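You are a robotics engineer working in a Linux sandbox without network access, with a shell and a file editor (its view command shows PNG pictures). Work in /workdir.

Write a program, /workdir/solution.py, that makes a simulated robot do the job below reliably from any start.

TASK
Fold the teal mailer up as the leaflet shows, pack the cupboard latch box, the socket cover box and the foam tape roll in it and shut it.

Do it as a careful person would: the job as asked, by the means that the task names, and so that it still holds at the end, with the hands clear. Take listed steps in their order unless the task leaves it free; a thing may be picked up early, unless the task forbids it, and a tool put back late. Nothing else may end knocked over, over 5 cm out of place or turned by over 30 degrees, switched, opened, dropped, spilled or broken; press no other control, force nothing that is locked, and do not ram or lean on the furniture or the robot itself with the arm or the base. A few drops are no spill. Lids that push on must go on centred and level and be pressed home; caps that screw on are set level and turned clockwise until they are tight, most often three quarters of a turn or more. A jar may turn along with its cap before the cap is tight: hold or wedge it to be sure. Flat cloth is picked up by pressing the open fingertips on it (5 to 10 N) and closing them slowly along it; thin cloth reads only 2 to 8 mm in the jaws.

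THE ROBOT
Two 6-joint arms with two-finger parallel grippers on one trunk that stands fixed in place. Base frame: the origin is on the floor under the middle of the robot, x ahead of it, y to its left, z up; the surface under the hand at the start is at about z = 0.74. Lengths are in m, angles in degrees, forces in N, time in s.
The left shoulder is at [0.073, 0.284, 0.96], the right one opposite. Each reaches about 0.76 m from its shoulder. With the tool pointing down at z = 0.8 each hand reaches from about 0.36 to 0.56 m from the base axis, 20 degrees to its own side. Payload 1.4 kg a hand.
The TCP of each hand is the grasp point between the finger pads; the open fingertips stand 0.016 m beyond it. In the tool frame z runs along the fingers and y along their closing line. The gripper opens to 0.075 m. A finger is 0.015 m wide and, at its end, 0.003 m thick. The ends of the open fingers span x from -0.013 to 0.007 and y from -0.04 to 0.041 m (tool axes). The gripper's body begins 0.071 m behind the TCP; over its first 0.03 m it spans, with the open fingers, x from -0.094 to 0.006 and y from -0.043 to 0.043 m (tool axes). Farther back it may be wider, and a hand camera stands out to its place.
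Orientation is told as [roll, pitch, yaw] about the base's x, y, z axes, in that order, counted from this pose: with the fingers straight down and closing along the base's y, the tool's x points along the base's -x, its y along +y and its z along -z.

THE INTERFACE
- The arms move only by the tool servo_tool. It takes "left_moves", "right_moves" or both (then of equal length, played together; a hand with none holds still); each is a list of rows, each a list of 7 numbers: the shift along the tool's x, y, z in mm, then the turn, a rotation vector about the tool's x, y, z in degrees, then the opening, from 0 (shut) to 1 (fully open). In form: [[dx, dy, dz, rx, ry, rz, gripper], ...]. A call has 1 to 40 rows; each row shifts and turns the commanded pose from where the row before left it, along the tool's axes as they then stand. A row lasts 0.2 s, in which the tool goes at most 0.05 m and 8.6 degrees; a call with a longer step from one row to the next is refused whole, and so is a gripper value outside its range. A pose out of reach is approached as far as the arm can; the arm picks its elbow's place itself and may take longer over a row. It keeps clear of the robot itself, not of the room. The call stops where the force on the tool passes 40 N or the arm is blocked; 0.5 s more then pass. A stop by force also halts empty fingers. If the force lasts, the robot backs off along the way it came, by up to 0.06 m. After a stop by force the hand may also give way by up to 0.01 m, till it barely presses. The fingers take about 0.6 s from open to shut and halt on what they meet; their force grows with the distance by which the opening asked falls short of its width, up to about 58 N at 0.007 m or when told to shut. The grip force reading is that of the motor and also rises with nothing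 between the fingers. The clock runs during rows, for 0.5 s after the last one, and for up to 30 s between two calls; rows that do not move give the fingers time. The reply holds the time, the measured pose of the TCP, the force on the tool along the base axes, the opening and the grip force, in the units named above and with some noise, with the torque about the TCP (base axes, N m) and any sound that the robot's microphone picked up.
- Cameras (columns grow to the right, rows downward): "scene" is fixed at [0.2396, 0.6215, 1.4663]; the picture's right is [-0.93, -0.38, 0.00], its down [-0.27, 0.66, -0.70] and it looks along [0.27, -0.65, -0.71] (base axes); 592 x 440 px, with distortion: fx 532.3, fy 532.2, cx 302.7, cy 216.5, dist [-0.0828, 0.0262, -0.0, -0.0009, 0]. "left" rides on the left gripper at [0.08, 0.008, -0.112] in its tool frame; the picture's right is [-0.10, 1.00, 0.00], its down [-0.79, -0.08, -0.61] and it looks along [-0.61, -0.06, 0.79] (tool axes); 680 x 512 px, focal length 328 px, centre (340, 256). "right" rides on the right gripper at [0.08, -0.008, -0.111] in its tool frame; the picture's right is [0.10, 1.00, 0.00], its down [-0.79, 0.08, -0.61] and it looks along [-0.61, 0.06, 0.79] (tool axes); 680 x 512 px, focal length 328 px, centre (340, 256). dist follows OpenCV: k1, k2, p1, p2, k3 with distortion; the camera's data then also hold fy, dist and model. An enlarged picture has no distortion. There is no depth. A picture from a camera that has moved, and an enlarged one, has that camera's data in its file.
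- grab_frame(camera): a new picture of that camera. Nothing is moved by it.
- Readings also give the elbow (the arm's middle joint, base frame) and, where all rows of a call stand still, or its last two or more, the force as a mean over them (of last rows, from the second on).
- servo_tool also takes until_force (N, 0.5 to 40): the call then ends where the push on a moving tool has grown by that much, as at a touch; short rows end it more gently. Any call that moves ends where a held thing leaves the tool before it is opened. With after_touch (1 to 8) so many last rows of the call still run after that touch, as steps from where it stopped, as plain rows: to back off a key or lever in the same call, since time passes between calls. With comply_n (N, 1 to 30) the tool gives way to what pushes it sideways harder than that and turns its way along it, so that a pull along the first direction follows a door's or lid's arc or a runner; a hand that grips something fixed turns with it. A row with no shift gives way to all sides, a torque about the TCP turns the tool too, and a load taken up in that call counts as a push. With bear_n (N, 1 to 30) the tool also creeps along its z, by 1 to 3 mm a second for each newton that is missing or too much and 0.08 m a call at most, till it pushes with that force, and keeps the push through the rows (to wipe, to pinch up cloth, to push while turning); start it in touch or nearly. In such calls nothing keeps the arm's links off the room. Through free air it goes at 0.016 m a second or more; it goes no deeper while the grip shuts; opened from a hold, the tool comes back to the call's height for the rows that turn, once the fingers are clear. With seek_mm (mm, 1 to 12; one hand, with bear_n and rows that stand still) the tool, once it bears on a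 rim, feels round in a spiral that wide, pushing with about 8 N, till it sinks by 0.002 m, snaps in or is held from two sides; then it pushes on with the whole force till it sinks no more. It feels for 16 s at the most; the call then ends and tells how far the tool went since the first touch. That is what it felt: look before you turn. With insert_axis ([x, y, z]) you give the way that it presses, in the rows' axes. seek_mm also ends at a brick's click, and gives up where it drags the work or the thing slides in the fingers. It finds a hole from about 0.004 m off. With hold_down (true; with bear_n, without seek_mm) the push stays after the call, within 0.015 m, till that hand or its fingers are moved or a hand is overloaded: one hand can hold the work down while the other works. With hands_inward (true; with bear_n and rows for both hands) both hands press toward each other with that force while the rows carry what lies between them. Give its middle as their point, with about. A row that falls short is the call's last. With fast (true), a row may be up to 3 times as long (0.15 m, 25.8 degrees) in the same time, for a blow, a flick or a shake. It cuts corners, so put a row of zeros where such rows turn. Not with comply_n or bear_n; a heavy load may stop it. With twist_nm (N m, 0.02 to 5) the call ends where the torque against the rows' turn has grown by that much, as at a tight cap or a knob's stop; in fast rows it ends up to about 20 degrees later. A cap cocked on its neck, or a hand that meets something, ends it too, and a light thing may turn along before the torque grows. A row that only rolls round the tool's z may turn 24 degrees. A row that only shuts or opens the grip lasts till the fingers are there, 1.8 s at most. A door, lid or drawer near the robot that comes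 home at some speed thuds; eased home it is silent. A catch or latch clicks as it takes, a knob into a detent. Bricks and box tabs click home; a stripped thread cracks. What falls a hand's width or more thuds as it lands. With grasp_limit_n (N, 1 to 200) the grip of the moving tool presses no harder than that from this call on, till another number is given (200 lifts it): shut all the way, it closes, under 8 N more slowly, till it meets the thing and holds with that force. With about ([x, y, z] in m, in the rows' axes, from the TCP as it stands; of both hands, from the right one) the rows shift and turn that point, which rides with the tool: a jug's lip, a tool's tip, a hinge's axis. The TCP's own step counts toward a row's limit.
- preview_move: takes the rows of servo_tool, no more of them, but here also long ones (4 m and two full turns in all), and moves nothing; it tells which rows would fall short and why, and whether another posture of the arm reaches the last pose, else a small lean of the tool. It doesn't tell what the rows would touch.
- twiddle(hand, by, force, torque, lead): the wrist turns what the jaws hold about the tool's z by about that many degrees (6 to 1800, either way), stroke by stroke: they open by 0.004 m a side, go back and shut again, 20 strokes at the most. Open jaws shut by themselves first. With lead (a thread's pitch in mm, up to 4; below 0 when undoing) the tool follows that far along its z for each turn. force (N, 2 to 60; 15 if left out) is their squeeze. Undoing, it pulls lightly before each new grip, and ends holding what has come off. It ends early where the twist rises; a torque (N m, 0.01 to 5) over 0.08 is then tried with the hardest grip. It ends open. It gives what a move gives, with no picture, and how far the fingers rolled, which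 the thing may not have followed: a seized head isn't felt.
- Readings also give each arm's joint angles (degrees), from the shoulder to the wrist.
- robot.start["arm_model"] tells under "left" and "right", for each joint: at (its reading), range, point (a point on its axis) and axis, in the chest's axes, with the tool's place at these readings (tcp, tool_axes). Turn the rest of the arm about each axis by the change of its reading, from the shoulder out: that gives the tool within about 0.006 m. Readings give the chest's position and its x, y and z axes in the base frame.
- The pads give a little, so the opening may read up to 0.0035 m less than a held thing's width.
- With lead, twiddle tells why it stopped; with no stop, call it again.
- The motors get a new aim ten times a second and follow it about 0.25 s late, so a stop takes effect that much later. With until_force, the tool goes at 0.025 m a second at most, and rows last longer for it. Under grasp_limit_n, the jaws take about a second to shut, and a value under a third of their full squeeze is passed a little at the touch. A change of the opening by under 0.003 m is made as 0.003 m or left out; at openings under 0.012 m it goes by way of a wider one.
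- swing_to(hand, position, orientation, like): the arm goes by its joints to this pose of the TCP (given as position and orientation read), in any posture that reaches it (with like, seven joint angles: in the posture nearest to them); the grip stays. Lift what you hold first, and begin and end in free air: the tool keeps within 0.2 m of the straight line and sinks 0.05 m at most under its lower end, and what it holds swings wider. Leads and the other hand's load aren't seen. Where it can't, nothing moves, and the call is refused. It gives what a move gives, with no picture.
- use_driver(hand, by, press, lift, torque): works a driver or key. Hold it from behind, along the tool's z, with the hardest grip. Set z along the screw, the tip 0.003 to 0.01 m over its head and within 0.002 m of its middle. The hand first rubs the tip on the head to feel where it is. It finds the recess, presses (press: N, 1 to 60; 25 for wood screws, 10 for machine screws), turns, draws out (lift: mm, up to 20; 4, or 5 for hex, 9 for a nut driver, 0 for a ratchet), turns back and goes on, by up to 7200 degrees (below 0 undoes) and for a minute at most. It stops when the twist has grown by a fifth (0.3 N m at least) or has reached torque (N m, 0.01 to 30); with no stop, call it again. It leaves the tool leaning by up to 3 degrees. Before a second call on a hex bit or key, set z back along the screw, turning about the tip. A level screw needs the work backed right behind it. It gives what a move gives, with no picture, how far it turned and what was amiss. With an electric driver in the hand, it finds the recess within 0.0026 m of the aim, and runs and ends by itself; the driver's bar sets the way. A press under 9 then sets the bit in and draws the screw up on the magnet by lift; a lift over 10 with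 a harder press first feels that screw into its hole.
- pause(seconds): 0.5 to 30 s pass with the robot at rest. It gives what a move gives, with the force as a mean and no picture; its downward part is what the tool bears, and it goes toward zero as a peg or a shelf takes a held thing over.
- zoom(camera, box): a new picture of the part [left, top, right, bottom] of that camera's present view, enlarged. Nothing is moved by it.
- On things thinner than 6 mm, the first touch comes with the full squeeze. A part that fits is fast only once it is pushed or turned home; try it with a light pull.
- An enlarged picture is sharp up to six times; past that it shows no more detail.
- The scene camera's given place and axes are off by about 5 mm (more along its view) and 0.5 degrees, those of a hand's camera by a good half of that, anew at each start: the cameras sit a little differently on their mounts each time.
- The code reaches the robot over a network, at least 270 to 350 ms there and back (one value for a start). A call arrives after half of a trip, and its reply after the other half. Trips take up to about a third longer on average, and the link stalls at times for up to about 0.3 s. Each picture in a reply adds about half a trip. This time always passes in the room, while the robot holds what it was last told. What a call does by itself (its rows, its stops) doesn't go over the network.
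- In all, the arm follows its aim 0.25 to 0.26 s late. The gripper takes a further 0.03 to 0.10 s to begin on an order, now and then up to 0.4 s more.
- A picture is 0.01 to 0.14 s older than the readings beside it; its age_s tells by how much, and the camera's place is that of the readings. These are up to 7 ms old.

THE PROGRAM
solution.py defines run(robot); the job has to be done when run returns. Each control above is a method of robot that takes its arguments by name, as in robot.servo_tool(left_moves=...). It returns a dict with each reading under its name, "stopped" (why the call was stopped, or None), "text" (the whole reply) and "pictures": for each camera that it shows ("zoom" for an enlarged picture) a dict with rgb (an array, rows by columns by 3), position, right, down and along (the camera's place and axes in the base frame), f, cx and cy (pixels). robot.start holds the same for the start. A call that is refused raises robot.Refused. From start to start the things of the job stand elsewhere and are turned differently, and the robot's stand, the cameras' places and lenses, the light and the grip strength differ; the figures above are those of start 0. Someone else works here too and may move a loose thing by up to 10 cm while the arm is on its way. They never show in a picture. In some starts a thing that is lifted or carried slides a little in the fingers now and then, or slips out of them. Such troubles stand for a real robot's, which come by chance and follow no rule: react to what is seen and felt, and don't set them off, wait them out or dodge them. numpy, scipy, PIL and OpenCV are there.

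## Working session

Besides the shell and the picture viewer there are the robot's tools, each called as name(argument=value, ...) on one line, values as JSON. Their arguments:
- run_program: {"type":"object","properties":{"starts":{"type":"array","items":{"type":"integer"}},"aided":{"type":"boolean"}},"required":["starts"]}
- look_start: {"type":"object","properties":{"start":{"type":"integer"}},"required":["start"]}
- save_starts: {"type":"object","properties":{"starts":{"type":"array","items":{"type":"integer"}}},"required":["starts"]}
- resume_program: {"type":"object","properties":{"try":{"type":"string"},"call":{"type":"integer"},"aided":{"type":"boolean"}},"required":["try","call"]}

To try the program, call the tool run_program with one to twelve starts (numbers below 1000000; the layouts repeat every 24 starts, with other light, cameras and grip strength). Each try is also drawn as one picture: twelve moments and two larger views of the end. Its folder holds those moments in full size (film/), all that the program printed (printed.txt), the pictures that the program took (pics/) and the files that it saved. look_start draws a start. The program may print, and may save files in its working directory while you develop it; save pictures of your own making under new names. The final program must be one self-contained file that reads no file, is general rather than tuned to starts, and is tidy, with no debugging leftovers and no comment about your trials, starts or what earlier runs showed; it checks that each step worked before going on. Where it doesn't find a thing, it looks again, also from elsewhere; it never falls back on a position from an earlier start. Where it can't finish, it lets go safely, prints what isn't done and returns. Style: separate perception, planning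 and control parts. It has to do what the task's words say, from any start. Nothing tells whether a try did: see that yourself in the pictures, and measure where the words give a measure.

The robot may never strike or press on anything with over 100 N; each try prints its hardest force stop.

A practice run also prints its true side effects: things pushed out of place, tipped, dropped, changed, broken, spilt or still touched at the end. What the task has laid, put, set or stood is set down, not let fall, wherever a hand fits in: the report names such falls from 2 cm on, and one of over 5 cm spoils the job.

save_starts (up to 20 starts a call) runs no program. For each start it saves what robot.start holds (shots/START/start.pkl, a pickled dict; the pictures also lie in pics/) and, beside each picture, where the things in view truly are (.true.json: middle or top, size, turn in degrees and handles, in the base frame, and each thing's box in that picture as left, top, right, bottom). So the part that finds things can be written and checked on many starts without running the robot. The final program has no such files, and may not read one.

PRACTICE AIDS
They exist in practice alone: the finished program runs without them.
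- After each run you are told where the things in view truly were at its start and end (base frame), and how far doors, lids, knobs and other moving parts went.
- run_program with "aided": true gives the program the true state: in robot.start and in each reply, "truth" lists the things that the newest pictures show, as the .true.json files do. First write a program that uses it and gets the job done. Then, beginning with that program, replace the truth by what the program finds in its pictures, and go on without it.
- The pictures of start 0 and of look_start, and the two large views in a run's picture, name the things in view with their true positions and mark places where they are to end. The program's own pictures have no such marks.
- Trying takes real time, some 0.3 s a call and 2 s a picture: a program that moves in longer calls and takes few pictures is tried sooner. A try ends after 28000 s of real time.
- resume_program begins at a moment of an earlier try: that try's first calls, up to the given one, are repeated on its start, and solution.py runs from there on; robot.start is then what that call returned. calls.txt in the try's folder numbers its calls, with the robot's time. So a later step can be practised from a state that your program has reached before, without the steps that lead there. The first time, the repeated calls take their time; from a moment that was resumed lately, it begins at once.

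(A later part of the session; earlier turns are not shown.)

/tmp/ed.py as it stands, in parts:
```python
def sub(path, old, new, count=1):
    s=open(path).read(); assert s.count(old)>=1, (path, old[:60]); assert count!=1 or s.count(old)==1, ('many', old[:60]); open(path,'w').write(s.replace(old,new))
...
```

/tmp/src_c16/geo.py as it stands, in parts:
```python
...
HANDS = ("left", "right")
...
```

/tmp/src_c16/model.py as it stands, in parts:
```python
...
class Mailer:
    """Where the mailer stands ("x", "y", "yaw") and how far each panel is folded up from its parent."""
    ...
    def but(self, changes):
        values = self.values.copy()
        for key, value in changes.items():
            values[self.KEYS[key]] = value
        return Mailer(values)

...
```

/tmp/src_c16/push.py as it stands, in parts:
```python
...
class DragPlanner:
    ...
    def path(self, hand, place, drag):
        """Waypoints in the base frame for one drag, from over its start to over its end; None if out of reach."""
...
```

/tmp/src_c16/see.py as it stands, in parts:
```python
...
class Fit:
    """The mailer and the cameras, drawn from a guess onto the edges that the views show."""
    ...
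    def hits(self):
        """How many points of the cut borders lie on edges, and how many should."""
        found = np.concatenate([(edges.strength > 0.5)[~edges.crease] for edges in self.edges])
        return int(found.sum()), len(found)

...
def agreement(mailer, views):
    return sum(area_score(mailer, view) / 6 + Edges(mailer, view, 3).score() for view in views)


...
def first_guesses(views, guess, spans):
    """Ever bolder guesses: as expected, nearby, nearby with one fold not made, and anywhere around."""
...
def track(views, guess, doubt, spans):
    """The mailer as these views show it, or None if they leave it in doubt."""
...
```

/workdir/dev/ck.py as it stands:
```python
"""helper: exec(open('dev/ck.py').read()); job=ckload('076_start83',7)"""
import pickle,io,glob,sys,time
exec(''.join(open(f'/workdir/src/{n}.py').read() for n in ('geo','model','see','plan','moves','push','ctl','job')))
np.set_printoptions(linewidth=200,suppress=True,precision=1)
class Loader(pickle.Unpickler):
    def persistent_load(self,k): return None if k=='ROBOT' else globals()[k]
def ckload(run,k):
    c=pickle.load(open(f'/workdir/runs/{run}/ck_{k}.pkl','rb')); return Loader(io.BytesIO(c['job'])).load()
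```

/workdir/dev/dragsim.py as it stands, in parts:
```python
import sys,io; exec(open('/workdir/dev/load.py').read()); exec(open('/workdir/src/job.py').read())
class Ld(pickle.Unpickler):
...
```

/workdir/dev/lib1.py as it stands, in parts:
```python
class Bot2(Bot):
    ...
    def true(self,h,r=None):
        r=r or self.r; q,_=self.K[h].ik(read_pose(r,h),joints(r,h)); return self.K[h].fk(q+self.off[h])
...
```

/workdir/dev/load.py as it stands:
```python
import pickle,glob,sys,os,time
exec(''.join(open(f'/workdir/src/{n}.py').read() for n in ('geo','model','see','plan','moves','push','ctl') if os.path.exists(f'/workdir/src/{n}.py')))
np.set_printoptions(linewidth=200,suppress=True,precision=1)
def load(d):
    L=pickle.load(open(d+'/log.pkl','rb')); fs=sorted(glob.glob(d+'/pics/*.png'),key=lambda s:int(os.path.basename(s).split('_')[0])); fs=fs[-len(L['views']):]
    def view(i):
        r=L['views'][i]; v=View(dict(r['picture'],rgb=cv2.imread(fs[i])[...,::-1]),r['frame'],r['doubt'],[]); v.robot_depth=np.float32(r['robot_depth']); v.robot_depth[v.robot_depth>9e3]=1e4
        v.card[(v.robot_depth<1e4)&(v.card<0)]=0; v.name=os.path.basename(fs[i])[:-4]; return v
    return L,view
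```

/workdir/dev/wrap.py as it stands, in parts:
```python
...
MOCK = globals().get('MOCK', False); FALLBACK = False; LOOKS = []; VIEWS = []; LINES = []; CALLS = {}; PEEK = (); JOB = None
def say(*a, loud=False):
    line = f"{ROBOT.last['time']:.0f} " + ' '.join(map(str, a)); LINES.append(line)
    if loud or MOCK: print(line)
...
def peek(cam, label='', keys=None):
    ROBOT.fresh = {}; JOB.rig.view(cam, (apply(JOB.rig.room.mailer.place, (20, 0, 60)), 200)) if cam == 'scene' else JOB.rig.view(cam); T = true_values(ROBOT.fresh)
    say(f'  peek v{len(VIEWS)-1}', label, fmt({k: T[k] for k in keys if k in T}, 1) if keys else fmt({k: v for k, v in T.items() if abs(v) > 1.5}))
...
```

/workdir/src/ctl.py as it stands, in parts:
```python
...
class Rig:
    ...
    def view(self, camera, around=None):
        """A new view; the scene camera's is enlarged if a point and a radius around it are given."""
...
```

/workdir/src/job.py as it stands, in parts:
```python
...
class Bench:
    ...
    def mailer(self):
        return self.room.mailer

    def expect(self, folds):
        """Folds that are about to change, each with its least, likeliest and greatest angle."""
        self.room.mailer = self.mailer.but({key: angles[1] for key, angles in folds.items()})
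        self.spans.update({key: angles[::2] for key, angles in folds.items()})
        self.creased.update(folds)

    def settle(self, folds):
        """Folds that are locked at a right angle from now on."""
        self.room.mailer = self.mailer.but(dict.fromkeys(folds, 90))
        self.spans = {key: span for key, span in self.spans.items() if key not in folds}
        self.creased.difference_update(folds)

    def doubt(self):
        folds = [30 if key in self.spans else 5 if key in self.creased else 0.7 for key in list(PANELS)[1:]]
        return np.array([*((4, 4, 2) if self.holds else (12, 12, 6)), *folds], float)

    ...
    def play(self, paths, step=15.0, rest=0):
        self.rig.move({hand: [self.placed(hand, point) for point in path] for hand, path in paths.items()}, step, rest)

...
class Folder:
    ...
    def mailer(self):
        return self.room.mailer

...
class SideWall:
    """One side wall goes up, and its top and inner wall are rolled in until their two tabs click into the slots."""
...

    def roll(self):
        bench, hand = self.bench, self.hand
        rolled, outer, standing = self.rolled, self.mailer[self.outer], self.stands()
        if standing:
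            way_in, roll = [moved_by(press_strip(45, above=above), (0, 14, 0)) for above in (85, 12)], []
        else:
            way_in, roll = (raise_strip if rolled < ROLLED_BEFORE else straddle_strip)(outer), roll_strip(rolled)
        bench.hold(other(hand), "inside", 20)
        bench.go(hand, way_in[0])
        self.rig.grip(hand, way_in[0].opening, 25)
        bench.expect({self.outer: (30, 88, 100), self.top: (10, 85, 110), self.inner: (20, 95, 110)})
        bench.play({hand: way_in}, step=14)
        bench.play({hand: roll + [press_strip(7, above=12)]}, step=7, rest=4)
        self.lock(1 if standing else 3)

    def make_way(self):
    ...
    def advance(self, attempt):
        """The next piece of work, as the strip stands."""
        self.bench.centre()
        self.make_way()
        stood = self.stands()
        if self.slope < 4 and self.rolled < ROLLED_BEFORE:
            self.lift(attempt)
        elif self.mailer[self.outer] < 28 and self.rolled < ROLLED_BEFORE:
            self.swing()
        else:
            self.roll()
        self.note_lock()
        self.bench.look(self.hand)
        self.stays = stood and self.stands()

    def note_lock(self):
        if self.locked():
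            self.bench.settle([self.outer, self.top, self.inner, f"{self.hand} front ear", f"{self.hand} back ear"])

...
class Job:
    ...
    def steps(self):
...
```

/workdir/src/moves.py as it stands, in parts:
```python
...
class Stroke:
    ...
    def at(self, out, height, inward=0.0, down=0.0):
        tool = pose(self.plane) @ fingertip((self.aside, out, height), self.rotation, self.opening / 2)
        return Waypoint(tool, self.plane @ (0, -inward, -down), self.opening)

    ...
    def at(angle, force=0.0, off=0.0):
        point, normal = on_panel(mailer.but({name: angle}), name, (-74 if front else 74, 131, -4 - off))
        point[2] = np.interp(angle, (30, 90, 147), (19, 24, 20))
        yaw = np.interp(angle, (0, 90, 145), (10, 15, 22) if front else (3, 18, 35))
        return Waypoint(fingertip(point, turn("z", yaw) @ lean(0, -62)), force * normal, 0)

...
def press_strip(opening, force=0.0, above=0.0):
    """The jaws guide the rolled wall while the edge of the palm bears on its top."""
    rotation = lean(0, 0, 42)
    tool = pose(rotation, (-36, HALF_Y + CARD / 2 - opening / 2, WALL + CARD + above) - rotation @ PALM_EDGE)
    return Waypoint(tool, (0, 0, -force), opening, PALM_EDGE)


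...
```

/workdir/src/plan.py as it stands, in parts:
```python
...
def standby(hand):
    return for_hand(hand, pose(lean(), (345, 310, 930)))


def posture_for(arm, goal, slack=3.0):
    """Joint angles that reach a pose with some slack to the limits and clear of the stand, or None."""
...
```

View /workdir/dev/a.png

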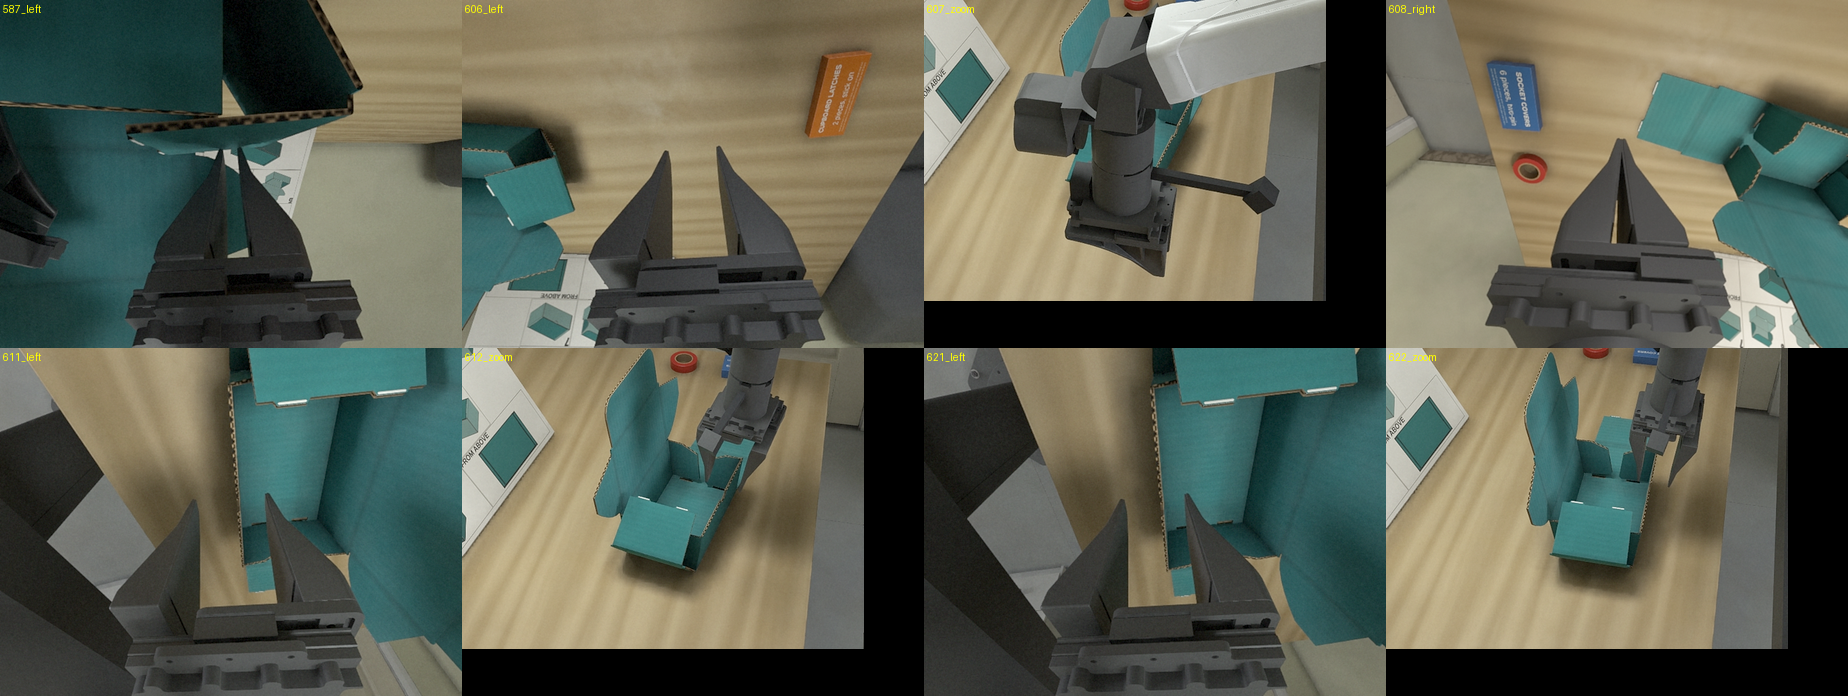

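```bash
cd /workdir; grep -n "^class\|^def" src/see.py; awk '/^class Fit/,/^def find_blank/' src/see.py
```

```text
8:def tealness(colour):
15:def camera_frame(picture):
20:def nudged(frame, change):
25:class View:
75:def climb(score, start, steps, rounds=3):
94:class Outline:
123:def silhouette(mailer, view):
128:def area_score(mailer, view):
133:def hidden_by(mailer, eye, points):
143:class Edges:
194:class Fit:
236:def agreement(mailer, views):
240:def place_by_area(views, guess, wide):
252:def settle(views, guess, doubt, spans, start=None):
267:def first_guesses(views, guess, spans):
276:def track(views, guess, doubt, spans):
291:def plan_points(height):
296:def table_picture(views, measure, height=0.0):
305:def merged(plans):
309:def best_match(plan, outlines, yaws):
323:def find_blank(views):
333:def locate_camera(view, blank):
345:def calibrate(shots, blank):
380:def yellowness(colour):
384:def likeness(item, colour):
397:def find_item(item, views, where, level=0.0):
406:def fit_item(item, view, place):
421:def plan_cells(points):
427:def disc(radius):
431:def distances(mask):
436:class Table:
class Fit:
    """The mailer and the cameras, drawn from a guess onto the edges that the views show."""

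    def __init__(self, views, guess, doubt, start=None, reaches=(16, 10, 6, 4, 3, 3)):
        size = len(guess.values)
        prior = np.r_[guess.values, np.zeros(6 * len(views))]
        stiffness = np.concatenate([doubt, *(view.doubt for view in views)]) ** -2.0
        state = np.r_[(start or guess).values, prior[size:]]
        for reach in reaches:
            self.mailer = Mailer(state[:size])
            self.views = [view.moved(change) for view, change in zip(views, state[size:].reshape(-1, 6))]
            self.edges = [Edges(self.mailer, view, reach) for view in self.views]
            blocks, offsets, weights = [], [], []
            for number, (view, edges) in enumerate(zip(self.views, self.edges)):
                block = np.zeros((len(edges.points), len(state)))
                block[:, :size], block[:, size + 6 * number:size + 6 * number + 6] = edges.gradients(self.mailer, view)
                noise = 0.7 + np.where(edges.crease, 1.5, 0.4) * view.focal / edges.depth + 0.1 * reach
                blocks.append(block)
                offsets.append(edges.offsets)
                weights.append((edges.strength > 0.4) * edges.strength / noise ** 2 / 3)
            jacobian, offsets, weights = np.vstack(blocks), np.concatenate(offsets), np.concatenate(weights)
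            step = np.zeros(len(state))
            for scale in (1.0, 0.4, 0.3):
                robust = weights / (1 + ((offsets - jacobian @ step) / (scale * reach)) ** 2) ** 2
                information = jacobian.T @ (jacobian * robust[:, None]) + np.diag(stiffness)
                step = np.linalg.solve(information, jacobian.T @ (robust * offsets) + stiffness * (prior - state))
            state = state + step
        self.mailer, self.covariance = Mailer(state[:size]), np.linalg.inv(information)
        self.doubt = np.sqrt(np.diag(self.covariance)[:size])

    def hits(self):
        """How many points of the cut borders lie on edges, and how many should."""
        found = np.concatenate([(edges.strength > 0.5)[~edges.crease] for edges in self.edges])
        return int(found.sum()), len(found)

    def tells(self, key):
        """Whether a value is known as well as it needs to be; a lid that is down hides its flap and wings."""
        kind = key.split()[-1]
        hidden = kind in ("flap", "wing") and self.mailer["lid"] > 70
        return hidden or self.doubt[Mailer.KEYS[key]] < {"x": 2, "y": 2, "yaw": 1, "top": 15, "inner": 15}.get(kind, 5)


def agreement(mailer, views):
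    return sum(area_score(mailer, view) / 6 + Edges(mailer, view, 3).score() for view in views)


def place_by_area(views, guess, wide):
    """The guess, shifted and turned so that it covers the most teal."""
    def score(place):
        mailer = Mailer(np.r_[place, guess.values[3:]])
        return sum(area_score(mailer, view) for view in views)

    starts = guess.values[:3] + (lattice((-120, 120, 9), (-120, 120, 9), (-45, 45, 7)) if wide else np.zeros((1, 3)))
    peaks = [climb(score, start, (10, 10, 4)) for start in sorted(starts, key=score)[-3:]]
    place, _ = max(peaks, key=lambda peak: peak[1])
    return Mailer(np.r_[place, guess.values[3:]])


def settle(views, guess, doubt, spans, start=None):
    """A fit in which the folds with a span have been searched all over it; in doubt the guess is preferred."""
    def merit(mailer):
        return agreement(mailer, fit.views) - sum(min(100, 4 * abs(mailer[key] - guess[key])) for key in spans)

    fit = Fit(views, guess, doubt, start, reaches=(16, 10, 6, 4))
    together = [fit.mailer.but({key: low + share * (high - low) for key, (low, high) in spans.items()})
                for share in np.linspace(0, 1, 12)]
    mailer = max([fit.mailer] + together * (len(spans) > 1), key=merit)
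    for key in list(spans) * min(2, len(spans)):
        angles = (mailer[key], guess[key], *np.linspace(*spans[key], 22))
        mailer = max((mailer.but({key: angle}) for angle in angles), key=merit)
    return Fit(views, guess, doubt, mailer, reaches=(10, 6, 4, 3, 3))


def first_guesses(views, guess, spans):
    """Ever bolder guesses: as expected, nearby, nearby with one fold not made, and anywhere around."""
    yield guess
    yield place_by_area(views, guess, wide=False)
    for key, (low, _) in spans.items():
        yield place_by_area(views, guess.but({key: low}), wide=False)
    yield place_by_area(views, guess, wide=True)


def track(views, guess, doubt, spans):
    """The mailer as these views show it, or None if they leave it in doubt."""
    fits = []
    for start in first_guesses(views, guess, spans):
        fits.append(settle(views, guess.at(start.place), doubt, spans, start))
        best = max(fits, key=lambda fit: agreement(fit.mailer, fit.views))
        found, expected = best.hits()
        if found > (0.6 if len(fits) > 1 else 0.75) * expected:
            return best if all(map(best.tells, ("x", "y", "yaw", *spans))) else None
    return None


CELL, PLAN_RIGHT, PLAN_SHAPE = 4.0, -700.0, (225, 350)  # plans of the table: rows run along x, columns along y


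def plan_points(height):
    x, y = CELL * np.indices(PLAN_SHAPE)
    return np.dstack([x, y + PLAN_RIGHT, np.full_like(x, TABLE_Z + height)])


def table_picture(views, measure, height=0.0):
    """For each view, the plan of a measure of colour at a height over the table."""
    points, plans = plan_points(height), []
    for view in views:
        pixels, depth = view.project(points)
        plans.append(np.where(view.shows(pixels, depth), measure(view.sample(pixels)), np.nan))
    return np.array(plans)


def merged(plans):
    return np.nansum(plans, 0) / np.maximum(1, np.isfinite(plans).sum(0))


def best_match(plan, outlines, yaws):
    """(score, x, y, yaw) of the place at which a flat shape covers most of a plan."""
    half = int(max(np.abs(outline).max() for outline in outlines) * 1.2 / CELL) + 2
    padded, best = np.pad(np.float32(plan), half), []
    for yaw in yaws:
        stencil = np.zeros((2 * half + 1,) * 2, np.float32)
        for outline in outlines:
            corners = (outline @ turn("z", yaw)[:2, :2].T)[:, ::-1] / CELL + half
            cv2.fillPoly(stencil, [np.int32(16 * corners)], 1, shift=4)
        _, score, _, (column, row) = cv2.minMaxLoc(cv2.matchTemplate(padded, stencil, cv2.TM_CCORR))
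        best.append((score / stencil.sum(), row * CELL, column * CELL + PLAN_RIGHT, yaw))
    return max(best)


def find_blank(views):
```

```bash
cd /workdir; cat runs/080_start15/pics/606_left.json | head -c 600; cat > /tmp/t.py <<'EOF'
exec(open('/workdir/dev/ck.py').read()); import json
job=ckload('069_start15',9); rig=job.rig
class Fake:
    def pic(s,name):
        j=json.load(open(f'/workdir/runs/080_start15/pics/{name}.json')); j['rgb']=cv2.imread(f'/workdir/runs/080_start15/pics/{name}.png')[...,::-1]; return j
    def grab_frame(s,camera): return {'pictures':{camera:s.pic(s.next)}}
    def zoom(s,camera,box): return {'pictures':{'zoom':s.pic(s.next)}}
rig.robot=F=Fake()
for h in HANDS: a=rig[h]; a.angles=posture_for(a,standby(h))-a.offsets
def views(names):
    out=[]
    for n in names:
        F.next=n; cam=n.split('_')[1]; out.append(rig.view('scene',(np.array([400,0,780.]),300)) if cam=='zoom' else rig.view(cam))
    return out
bench=job.bench; bench.holds={}; bench.room.mailer=bench.mailer.but({'x':409,'y':1,'yaw':-1,'front':84,'back':84})
bench.expect({'left outer': (30, 88, 100), 'left top': (10, 85, 110), 'left inner': (20, 95, 110)})
for names in (('606_left','607_zoom','608_right'),('670_left','671_zoom','672_right')):
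    V=views(names); t=time.time(); f=track(V,bench.mailer,bench.doubt(),bench.spans)
    print(f and ([round(f.mailer[k]) for k in ('x','y','yaw','back',*bench.spans)],f.hits(),round(agreement(f.mailer,f.views))),time.time()-t)
    if f:
        g=Fit(V,f.mailer,bench.doubt(),f.mailer.but({'left outer':50,'left top':32,'left inner':87})); print('  from truth',[round(g.mailer[k]) for k in ('x','y','yaw','back',*bench.spans)],g.hits(),round(agreement(g.mailer,g.views)))
EOF
python3 /tmp/t.py
```

```text
{"position": [0.2639, 0.3082, 1.0417], "right": [0.0901, 0.9939, 0.0643], "down": [0.7676, -0.1104, 0.6313], "along": [0.6346, -0.0076, -0.7729], "f": 327.7, "cx": 340.0, "cy": 256.0, "age_s": 0.021}None 1.4347212314605713
None 1.3180646896362305
```

```bash
cd /workdir; python3 - <<'EOF'
s=open('/tmp/t.py').read()
s=s[:s.index('for names in')]
open('/tmp/t_head.py','w').write(s)
open('/tmp/t.py','w').write(s+'''
L=pickle.load(open('/workdir/runs/069_start15/log.pkl','rb')); bench.room.mailer=Mailer(L['looks'][38]['estimate']); bench.creased|={'left outer','left top','left inner'}
bench.expect({'left outer': (30, 88, 100), 'left top': (10, 85, 110), 'left inner': (20, 95, 110)})
K=('x','y','yaw','back',*bench.spans)
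def show(t,f): print(t,[round(f.mailer[k]) for k in K],f.hits(),round(agreement(f.mailer,f.views)),[round(f.doubt[Mailer.KEYS[k]],1) for k in K])
for names in (('606_left','607_zoom','608_right'),('670_left','671_zoom','672_right'),('611_left','612_zoom')):
    V=views(names); print(names)
    for st in first_guesses(V,bench.mailer,bench.spans):
        f=settle(V,bench.mailer.at(st.place),bench.doubt(),bench.spans,st); show(' s',f)
    f=track(V,bench.mailer,bench.doubt(),bench.spans)
    if f: show('track',f); show('truth',Fit(V,f.mailer,bench.doubt(),f.mailer.but({'left outer':50,'left top':32,'left inner':87})))
''')
EOF
python3 /tmp/t.py
```

```text
('606_left', '607_zoom', '608_right')
 s [428, -22, -10, 83, 96, 88, 97] (347, 461) 17214 [np.float64(1.6), np.float64(1.9), np.float64(0.4), np.float64(0.8), np.float64(2.1), np.float64(9.4), np.float64(9.1)]
 s [429, -23, -11, 83, 103, 94, 98] (355, 460) 17164 [np.float64(1.6), np.float64(1.9), np.float64(0.4), np.float64(0.8), np.float64(1.8), np.float64(17.9), np.float64(20.2)]
 s [429, -24, -11, 83, 50, 40, 54] (363, 403) 17711 [np.float64(1.6), np.float64(1.8), np.float64(0.4), np.float64(0.9), np.float64(1.3), np.float64(17.0), np.float64(16.9)]
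 s [429, -24, -11, 83, 50, 40, 54] (362, 403) 17692 [np.float64(1.6), np.float64(1.8), np.float64(0.3), np.float64(0.9), np.float64(1.3), np.float64(17.0), np.float64(16.8)]
 s [429, -24, -11, 83, 50, 40, 54] (359, 403) 17712 [np.float64(1.6), np.float64(1.8), np.float64(0.3), np.float64(0.8), np.float64(1.3), np.float64(17.1), np.float64(17.0)]
 s [429, -23, -11, 83, 103, 94, 98] (355, 460) 17164 [np.float64(1.6), np.float64(1.9), np.float64(0.4), np.float64(0.8), np.float64(1.8), np.float64(17.9), np.float64(20.2)]
track [428, -22, -10, 83, 96, 88, 97] (347, 461) 17214 [np.float64(1.6), np.float64(1.9), np.float64(0.4), np.float64(0.8), np.float64(2.1), np.float64(9.4), np.float64(9.1)]
truth [429, -24, -11, 83, 50, 40, 53] (361, 403) 17699 [np.float64(1.6), np.float64(1.8), np.float64(0.4), np.float64(0.8), np.float64(1.3), np.float64(17.0), np.float64(16.9)]
('670_left', '671_zoom', '672_right')
 s [405, -4, 7, 69, 90, 113, 120] (331, 439) 19555 [np.float64(1.6), np.float64(2.0), np.float64(0.4), np.float64(1.3), np.float64(2.1), np.float64(15.6), np.float64(15.9)]
 s [406, -3, 8, 69, 91, 118, 116] (333, 437) 19543 [np.float64(1.6), np.float64(2.0), np.float64(0.4), np.float64(1.3), np.float64(2.0), np.float64(13.3), np.float64(14.0)]
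 s [401, -3, 8, 68, 35, 64, 65] (330, 446) 19753 [np.float64(1.7), np.float64(2.0), np.float64(0.4), np.float64(1.1), np.float64(1.3), np.float64(19.0), np.float64(17.0)]
 s [404, -4, 8, 69, 34, 89, 97] (291, 508) 19315 [np.float64(2.2), np.float64(2.0), np.float64(0.4), np.float64(1.4), np.float64(1.2), np.float64(21.5), np.float64(21.1)]
 s [411, 0, 8, 75, 93, 122, 109] (212, 429) 18055 [np.float64(2.6), np.float64(2.2), np.float64(0.5), np.float64(1.9), np.float64(2.5), np.float64(15.5), np.float64(15.8)]
 s [406, -3, 8, 69, 91, 118, 116] (333, 437) 19543 [np.float64(1.6), np.float64(2.0), np.float64(0.4), np.float64(1.3), np.float64(2.0), np.float64(13.3), np.float64(14.0)]
('611_left', '612_zoom')
 s [412, -4, -2, 87, 86, 84, 95] (73, 370) 19253 [np.float64(2.0), np.float64(3.5), np.float64(0.4), np.float64(1.1), np.float64(4.6), np.float64(29.4), np.float64(30.0)]
 s [431, -28, -11, 83, 50, 42, 50] (291, 359) 26426 [np.float64(1.2), np.float64(1.5), np.float64(0.2), np.float64(0.7), np.float64(0.9), np.float64(12.1), np.float64(12.2)]
 s [431, -28, -11, 84, 50, 41, 50] (294, 361) 26421 [np.float64(1.2), np.float64(1.6), np.float64(0.2), np.float64(0.7), np.float64(0.9), np.float64(12.1), np.float64(12.3)]
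 s [431, -28, -11, 83, 50, 42, 50] (290, 360) 26423 [np.float64(1.2), np.float64(1.5), np.float64(0.2), np.float64(0.7), np.float64(0.9), np.float64(12.1), np.float64(12.2)]
 s [431, -28, -11, 83, 50, 42, 50] (291, 359) 26421 [np.float64(1.2), np.float64(1.5), np.float64(0.2), np.float64(0.7), np.float64(0.9), np.float64(12.1), np.float64(12.2)]
 s [431, -28, -11, 83, 50, 42, 50] (291, 359) 26426 [np.float64(1.2), np.float64(1.5), np.float64(0.2), np.float64(0.7), np.float64(0.9), np.float64(12.1), np.float64(12.2)]
track [431, -28, -11, 83, 50, 42, 50] (291, 359) 26426 [np.float64(1.2), np.float64(1.5), np.float64(0.2), np.float64(0.7), np.float64(0.9), np.float64(12.1), np.float64(12.2)]
truth [431, -28, -11, 84, 50, 43, 49] (292, 360) 26412 [np.float64(1.2), np.float64(1.6), np.float64(0.2), np.float64(0.7), np.float64(0.9), np.float64(12.2), np.float64(12.3)]
```

```bash
cd /workdir; cat > /tmp/t2.py <<'EOF'
exec(open('/workdir/dev/load.py').read())
from multiprocessing import Pool
def work(d):
    L,view=load(d); out=[]
    for step,h in ((9,'left'),(10,'right')):
        ls=[l for l in L['looks'] if l['step']==step]
        if not ls: continue
        l=ls[-1]; T=l['truth']; K=[f'{h} {p}' for p in ('outer','top','inner')]
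        V=[view(i) for i in range(l['first'],l['last'])]; g=Mailer(l['guess']).but(dict(zip(K,(52,48,62)))); doubt=l['doubt'].copy()
        for k in K: doubt[Mailer.KEYS[k]]=30
        f=track(V,g,doubt,dict(zip(K,((30,100),(10,110),(20,110)))))
        out.append(f"{os.path.basename(d)} {h} truth {[round(T.get(k,-1)) for k in K]} est {f and [round(f.mailer[k]) for k in K]} {f and f.hits()}")
    return out
with Pool(4) as p:
    for o in p.map(work,sorted(glob.glob('/workdir/runs/076_*'))): print(*o,sep='\n')
EOF
time python3 /tmp/t2.py; cat /tmp/t_head.py > /tmp/t.py; cat >> /tmp/t.py <<'EOF'
L=pickle.load(open('/workdir/runs/069_start15/log.pkl','rb')); bench.room.mailer=Mailer(L['looks'][38]['estimate']); bench.creased|={'left outer','left top','left inner'}
bench.expect({'left outer': (30, 52, 100), 'left top': (10, 48, 110), 'left inner': (20, 62, 110)})
K=('x','y','yaw','back',*bench.spans)
for names in (('606_left','607_zoom','608_right'),('670_left','671_zoom','672_right'),('611_left','612_zoom')):
    f=track(views(names),bench.mailer,bench.doubt(),bench.spans); print(f and ([round(f.mailer[k]) for k in K],f.hits()))
EOF
python3 /tmp/t.py
```

```text
076_start26 left truth [90, 90, 90] est None None
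076_start26 right truth [90, 93, 86] est None None
076_start72 left truth [90, 90, 89] est None None
076_start72 right truth [90, 93, 87] est None None
076_start75 left truth [90, 92, 87] est None None
076_start75 right truth [90, 90, 89] est None None
076_start76 left truth [90, 93, 86] est [90, 67, 50] (206, 262)
076_start76 right truth [90, 90, 89] est None None
076_start79 left truth [90, 90, 90] est None None
076_start79 right truth [90, 91, 88] est None None
076_start83 left truth [90, 91, 88] est None None
076_start83 right truth [90, 94, 86] est None None
076_start86 left truth [90, 90, 90] est [90, 67, 54] (177, 255)
076_start86 right truth [90, 90, 89] est None None
076_start87 left truth [90, 91, 88] est None None
076_start87 right truth [90, 90, 89] est None None
076_start89 left truth [90, 92, 87] est None None
076_start89 right truth [90, 82, 97] est [89, 61, 87] (235, 286)
076_start91 left truth [90, 90, 90] est None None
076_start91 right truth [90, 93, 87] est None None
076_start92 left truth [90, 93, 86] est None None
076_start92 right truth [90, 92, 87] est None None
076_start95 left truth [90, 90, 89] est None None
076_start95 right truth [90, 90, 89] est None None
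None
None
([431, -28, -11, 83, 50, 41, 51], (292, 360))
real	0m11.829s
user	0m22.189s
sys	0m0.283s
```

```bash
cd /workdir; python3 - <<'EOF'
exec(open('/tmp/ed.py').read())
sub('src/job.py','''        bench.expect({self.outer: (30, 88, 100), self.top: (10, 85, 110), self.inner: (20, 95, 110)})
        bench.play({hand: way_in}, step=14)
        bench.play({hand: roll + [press_strip(7, above=12)]}, step=7, rest=4)
        self.lock(1 if standing else 3)
''','''        self.expect_rolled(outer > 80)
        try:
            bench.play({hand: way_in}, step=14)
            bench.play({hand: roll + [press_strip(7, above=12)]}, step=7, rest=4)
            self.lock(1 if standing else 3)
        finally:
            if self.rig.clicks:
                self.expect_rolled(True)
            self.note_lock()
''')
sub('src/job.py','''    def roll(self):
''','''    def expect_rolled(self, held):
        """The strip stays rolled if a tab holds it, and springs half way back if none does."""
        outer, top, inner = (88, 85, 95) if held else (52, 48, 62)
        self.bench.expect({self.outer: (30, outer, 100), self.top: (10, top, 110), self.inner: (20, inner, 110)})

    def roll(self):
''')
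sub('src/job.py','''            self.roll()
        self.note_lock()
''','''            self.roll()
''')
EOF
cat > dev/e7.py <<'EOF'
INJECT = True; SKIPPED = set()
_lock = SideWall.lock
def lock(self, rounds):
    h = self.hand
    if not MOCK: peek(h, f'rolled w={self.rig[h].width:.0f}', [f'{h} {p}' for p in ('outer', 'top', 'inner', 'front ear', 'back ear')] + ['front', 'back'])
    if INJECT and h not in SKIPPED and not MOCK:
        SKIPPED.add(h); say('SKIP lock', h, self.rig.clicks, loud=True); rounds = 0
    _lock(self, rounds)
SideWall.lock = lock
_coax = SideWall.coax
def coax(self):
    w = self.rig[self.hand].width; _coax(self)
    if w > 14: say('coaxed', round(w), round(self.rig[self.hand].width), loud=True)
SideWall.coax = coax
def run(robot):
    global INJECT
    c = [t['centre'][:2] for t in robot.start.get('truth', []) if t['name'] == 'teal mailer']
    INJECT = not any(c and np.linalg.norm(np.subtract(c[0], p)) < 0.004 for p in PLAIN)
    steps(robot)
EOF
python3 - <<'EOF'
import json
P=[]
for st in (12,13):
    t=json.load(open(f'/workdir/shots/{st}/pics/000_scene.true.json')); t=t if isinstance(t,list) else t['things']; P.append([x['centre'][:2] for x in t if x['name']=='teal mailer'][0])
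print(P); s=open('/workdir/dev/e7.py').read(); open('/workdir/dev/e7.py','w').write(f'PLAIN = {P}\n'+s)
EOF
sed -i 's/ROBOT.last\[.time.\] > 1650/ROBOT.last["time"] > 1900/' dev/wrap.py; python3 dev/build.py e7.py && python3 dev/mock.py -q 1 13
```

```text
[[0.43, -0.122], [0.295, -0.092]]
start 1
   896.4 DONE
   
start 13
   926.2 DONE
   
```

run_program(starts=[132,133,144,145,146,147,148,149,150,151,152,153], aided=true)

```text
start 132: the program ran to its end; ended at 1241 s after 808 calls; force stops 2, the hardest at 40 N; side effects: none; picture: runs/082_start132/film.png
truly, at the start (base frame, m): teal mailer middle [0.43, -0.122, 0.741], turned -81.0 degrees; cupboard latch box middle [0.514, 0.366, 0.749], turned -165.0 degrees; teal mailer inside top [0.434, -0.121, 0.743], turned -81.0 degrees; socket cover box middle [0.459, -0.463, 0.748], turned 156.0 degrees; foam tape roll middle [0.6, -0.406, 0.748], turned 82.0 degrees; teal mailer left front ear middle [0.323, -0.023, 0.741], turned to -0.0 degrees (shut 90.0, open 0.0); teal mailer left outer wall middle [0.409, 0.007, 0.741], turned to -0.0 degrees (shut 90.0, open 0.0); teal mailer left wall top middle [0.402, 0.046, 0.741], turned to 0.0 degrees (shut 90.0, open 0.0); teal mailer right front ear middle [0.36, -0.248, 0.741], turned to -0.0 degrees (shut 90.0, open 0.0); teal mailer left inner wall middle [0.396, 0.085, 0.741], turned to 0.0 degrees (shut 90.0, open 0.0); teal mailer front wall middle [0.341, -0.136, 0.741], turned to -0.0 degrees (shut 90.0, open 0.0); teal mailer right wall top middle [0.457, -0.289, 0.741], turned to 0.0 degrees (shut 90.0, open 0.0); teal mailer right inner wall middle [0.464, -0.328, 0.741], turned to 0.0 degrees (shut 90.0, open 0.0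); teal mailer right outer wall middle [0.451, -0.25, 0.741], turned to -0.0 degrees (shut 90.0, open 0.0); teal mailer left back ear middle [0.499, 0.005, 0.741], turned to 0.0 degrees (shut 90.0, open 0.0); teal mailer right back ear middle [0.536, -0.22, 0.741], turned to 0.0 degrees (shut 90.0, open 0.0)
truly, at the end (base frame, m): teal mailer middle [0.4, 0.006, 0.741], turned -87.0 degrees; socket cover box middle [0.4, 0.006, 0.769], turned -86.0 degrees; foam tape roll middle [0.403, 0.004, 0.786], turned 175.0 degrees; teal mailer left wall top middle [0.395, 0.096, 0.815], turned to 90.0 degrees (shut 90.0, open 0.0); teal mailer right wall top middle [0.404, -0.085, 0.815], turned to 89.3 degrees (shut 90.0, open 0.0); teal mailer left outer wall middle [0.395, 0.099, 0.778], turned to 89.6 degrees (shut 90.0, open 0.0); teal mailer left front ear middle [0.365, 0.094, 0.777], turned to 90.0 degrees (shut 90.0, open 0.0); teal mailer right front ear middle [0.374, -0.086, 0.777], turned to 89.6 degrees (shut 90.0, open 0.0); teal mailer left lid wing middle [0.398, 0.085, 0.785], turned to 96.0 degrees (shut 90.0, open 0.0); teal mailer right outer wall middle [0.405, -0.088, 0.778], turned to 89.6 degrees (shut 90.0, open 0.0); teal mailer right inner wall middle [0.404, -0.081, 0.779], turned to 90.1 degrees (shut 90.0, open 0.0); teal mailer right lid wing middle [0.406, -0.072, 0.786], turned to 99.2 degrees (shut 90.0, open 0.0); teal mailer lid middle [0.4, 0.006, 0.812], turned to 91.5 degrees (shut 90.0, open 0.0); teal mailer front wall middle [0.345, 0.003, 0.778], turned to 89.4 degrees (shut 90.0, open 0.0); teal mailer tuck flap middle [0.348, 0.003, 0.777], turned to 88.2 degrees (shut 90.0, open 0.0); teal mailer back wall middle [0.453,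 0.008, 0.778], turned to 91.0 degrees (shut 90.0, open 0.0)
truly, parts that move: teal mailer left front ear turns from 90 (shut) to 0 (open) degrees: -0 at the start, -25.6 to 165.9 on the way, 90 at the end; teal mailer left outer wall turns from 90 (shut) to 0 (open) degrees: -0 at the start, -1.3 to 90.3 on the way, 89.6 at the end; teal mailer left wall top turns from 90 (shut) to 0 (open) degrees: 0 at the start, 0 to 91.1 on the way, 90 at the end; teal mailer right front ear turns from 90 (shut) to 0 (open) degrees: -0 at the start, -25.6 to 163.6 on the way, 89.6 at the end; teal mailer left inner wall turns from 90 (shut) to 0 (open) degrees: 0 at the start, 0 to 103.1 on the way, 89.5 at the end; teal mailer front wall turns from 90 (shut) to 0 (open) degrees: -0 at the start, -0 to 147.5 on the way, 89.4 at the end; teal mailer right wall top turns from 90 (shut) to 0 (open) degrees: 0 at the start, -0.1 to 91.2 on the way, 89.3 at the end; teal mailer right inner wall turns from 90 (shut) to 0 (open) degrees: 0 at the start, 0 to 107.2 on the way, 90.1 at the end
745 TROUBLE 473 stopped in row 1 (right hand): the force on the tool passed its limit at 40 N
786 coaxed 19 10
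883 coaxed 20 9
888 TROUBLE 564 stopped in row 11 (right hand): the force on the tool passed its limit at 40 N
1241 DONE

start 133: the program ran to its end; ended at 1295 s after 787 calls; force stops 1, the hardest at 40 N; side effects: none; picture: runs/082_start133/film.png
truly, at the start (base frame, m): teal mailer middle [0.295, -0.092, 0.741], turned -68.0 degrees; cupboard latch box middle [0.534, 0.312, 0.749], turned -70.0 degrees; teal mailer inside top [0.298, -0.091, 0.743], turned -68.0 degrees; socket cover box middle [0.541, -0.24, 0.748], turned 52.0 degrees; foam tape roll middle [0.257, -0.365, 0.748], turned 143.0 degrees; teal mailer left outer wall middle [0.246, 0.028, 0.741], turned to -0.0 degrees (shut 90.0, open 0.0); teal mailer left wall top middle [0.231, 0.065, 0.741], turned to 0.0 degrees (shut 90.0, open 0.0); teal mailer left back ear middle [0.334, 0.047, 0.741], turned to 0.0 degrees (shut 90.0, open 0.0); teal mailer left inner wall middle [0.216, 0.101, 0.741], turned to 0.0 degrees (shut 90.0, open 0.0); teal mailer right outer wall middle [0.343, -0.213, 0.741], turned to -0.0 degrees (shut 90.0, open 0.0); teal mailer right wall top middle [0.358, -0.25, 0.741], turned to 0.0 degrees (shut 90.0, open 0.0); teal mailer left front ear middle [0.169, -0.02, 0.741], turned to -0.0 degrees (shut 90.0, open 0.0); teal mailer right front ear middle [0.255, -0.231, 0.741], turned to -0.0 degrees (shut 90.0, open 0.0); teal mailer right inner wall middle [0.373, -0.286, 0.741], turned to 0.0 degrees (shut 90.0, open 0.0); teal mailer left lid wing middle [0.419, 0.076, 0.741], turned to 0.0 degrees (shut 90.0, open 0.0); teal mailer back wall middle [0.379, -0.058, 0.741], turned to -0.0 degrees (shut 90.0, open 0.0)
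truly, at the end (base frame, m): teal mailer middle [0.397, -0.007, 0.741], turned -90.0 degrees; socket cover box middle [0.396, -0.007, 0.769], turned 90.0 degrees; foam tape roll middle [0.398, -0.009, 0.786], turned -127.0 degrees; teal mailer right wall top middle [0.398, -0.097, 0.815], turned to 89.0 degrees (shut 90.0, open 0.0); teal mailer left wall top middle [0.396, 0.083, 0.814], turned to 93.0 degrees (shut 90.0, open 0.0); teal mailer right front ear middle [0.367, -0.097, 0.777], turned to 89.5 degrees (shut 90.0, open 0.0); teal mailer right outer wall middle [0.398, -0.1, 0.778], turned to 89.6 degrees (shut 90.0, open 0.0); teal mailer right inner wall middle [0.398, -0.093, 0.779], turned to 90.4 degrees (shut 90.0, open 0.0); teal mailer right lid wing middle [0.399, -0.085, 0.788], turned to 98.6 degrees (shut 90.0, open 0.0); teal mailer left outer wall middle [0.396, 0.087, 0.778], turned to 89.7 degrees (shut 90.0, open 0.0); teal mailer left front ear middle [0.366, 0.083, 0.777], turned to 90.0 degrees (shut 90.0, open 0.0); teal mailer left lid wing middle [0.397, 0.071, 0.787], turned to 98.1 degrees (shut 90.0, open 0.0); teal mailer lid middle [0.397, -0.007, 0.814], turned to 89.3 degrees (shut 90.0, open 0.0); teal mailer tuck flap middle [0.345, -0.007, 0.781], turned to 90.4 degrees (shut 90.0, open 0.0); teal mailer front wall middle [0.342, -0.007, 0.778], turned to 89.3 degrees (shut 90.0, open 0.0); teal mailer back wall middle [0.45, -0.006, 0.778], turned to 91.0 degrees (shut 90.0, open 0.0)
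truly, parts that move: teal mailer left outer wall turns from 90 (shut) to 0 (open) degrees: -0 at the start, -0 to 90.3 on the way, 89.7 at the end; teal mailer left wall top turns from 90 (shut) to 0 (open) degrees: 0 at the start, 0 to 93.6 on the way, 93 at the end; teal mailer left back ear turns from 90 (shut) to 0 (open) degrees: 0 at the start, -19.2 to 162.3 on the way, 90 at the end; teal mailer left inner wall turns from 90 (shut) to 0 (open) degrees: 0 at the start, -0.1 to 109.2 on the way, 86.4 at the end; teal mailer right outer wall turns from 90 (shut) to 0 (open) degrees: -0 at the start, -0 to 90.3 on the way, 89.6 at the end; teal mailer right wall top turns from 90 (shut) to 0 (open) degrees: 0 at the start, -0.1 to 90.9 on the way, 89 at the end; teal mailer left front ear turns from 90 (shut) to 0 (open) degrees: -0 at the start, -25.5 to 166 on the way, 90 at the end; teal mailer right front ear turns from 90 (shut) to 0 (open) degrees: -0 at the start, -25.5 to 158.5 on the way, 89.5 at the end
797 coaxed 18 9
804 TROUBLE 473 stopped in row 1 (right hand): the force on the tool passed its limit at 40 N
909 coaxed 21 9
1295 DONE

start 144: the program ran to its end; ended at 1424 s after 916 calls; force stops 0; side effects: none; picture: runs/082_start144/film.png
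truly, at the start (base frame, m): teal mailer middle [0.33, -0.142, 0.741], turned -84.0 degrees; cupboard latch box middle [0.353, 0.232, 0.749], turned -51.0 degrees; teal mailer inside top [0.334, -0.141, 0.743], turned -84.0 degrees; socket cover box middle [0.511, -0.332, 0.748], turned -111.0 degrees; foam tape roll middle [0.357, -0.535, 0.748], turned -3.0 degrees; teal mailer left front ear middle [0.228, -0.039, 0.741], turned to -0.0 degrees (shut 90.0, open 0.0); teal mailer left outer wall middle [0.315, -0.013, 0.741], turned to -0.0 degrees (shut 90.0, open 0.0); teal mailer right inner wall middle [0.353, -0.35, 0.741], turned to 0.0 degrees (shut 90.0, open 0.0); teal mailer left wall top middle [0.31, 0.027, 0.741], turned to 0.0 degrees (shut 90.0, open 0.0); teal mailer right wall top middle [0.349, -0.311, 0.741], turned to 0.0 degrees (shut 90.0, open 0.0); teal mailer front wall middle [0.24, -0.152, 0.741], turned to 0.0 degrees (shut 90.0, open 0.0); teal mailer left inner wall middle [0.306, 0.066, 0.741], turned to 0.0 degrees (shut 90.0, open 0.0); teal mailer right outer wall middle [0.344, -0.271, 0.741], turned to -0.0 degrees (shut 90.0, open 0.0); teal mailer left back ear middle [0.405, -0.019, 0.741], turned to 0.0 degrees (shut 90.0, open 0.0); teal mailer right front ear middle [0.254, -0.265, 0.741], turned to -0.0 degrees (shut 90.0, open 0.0); teal mailer back wall middle [0.42, -0.132, 0.741], turned to -0.0 degrees (shut 90.0, open 0.0)
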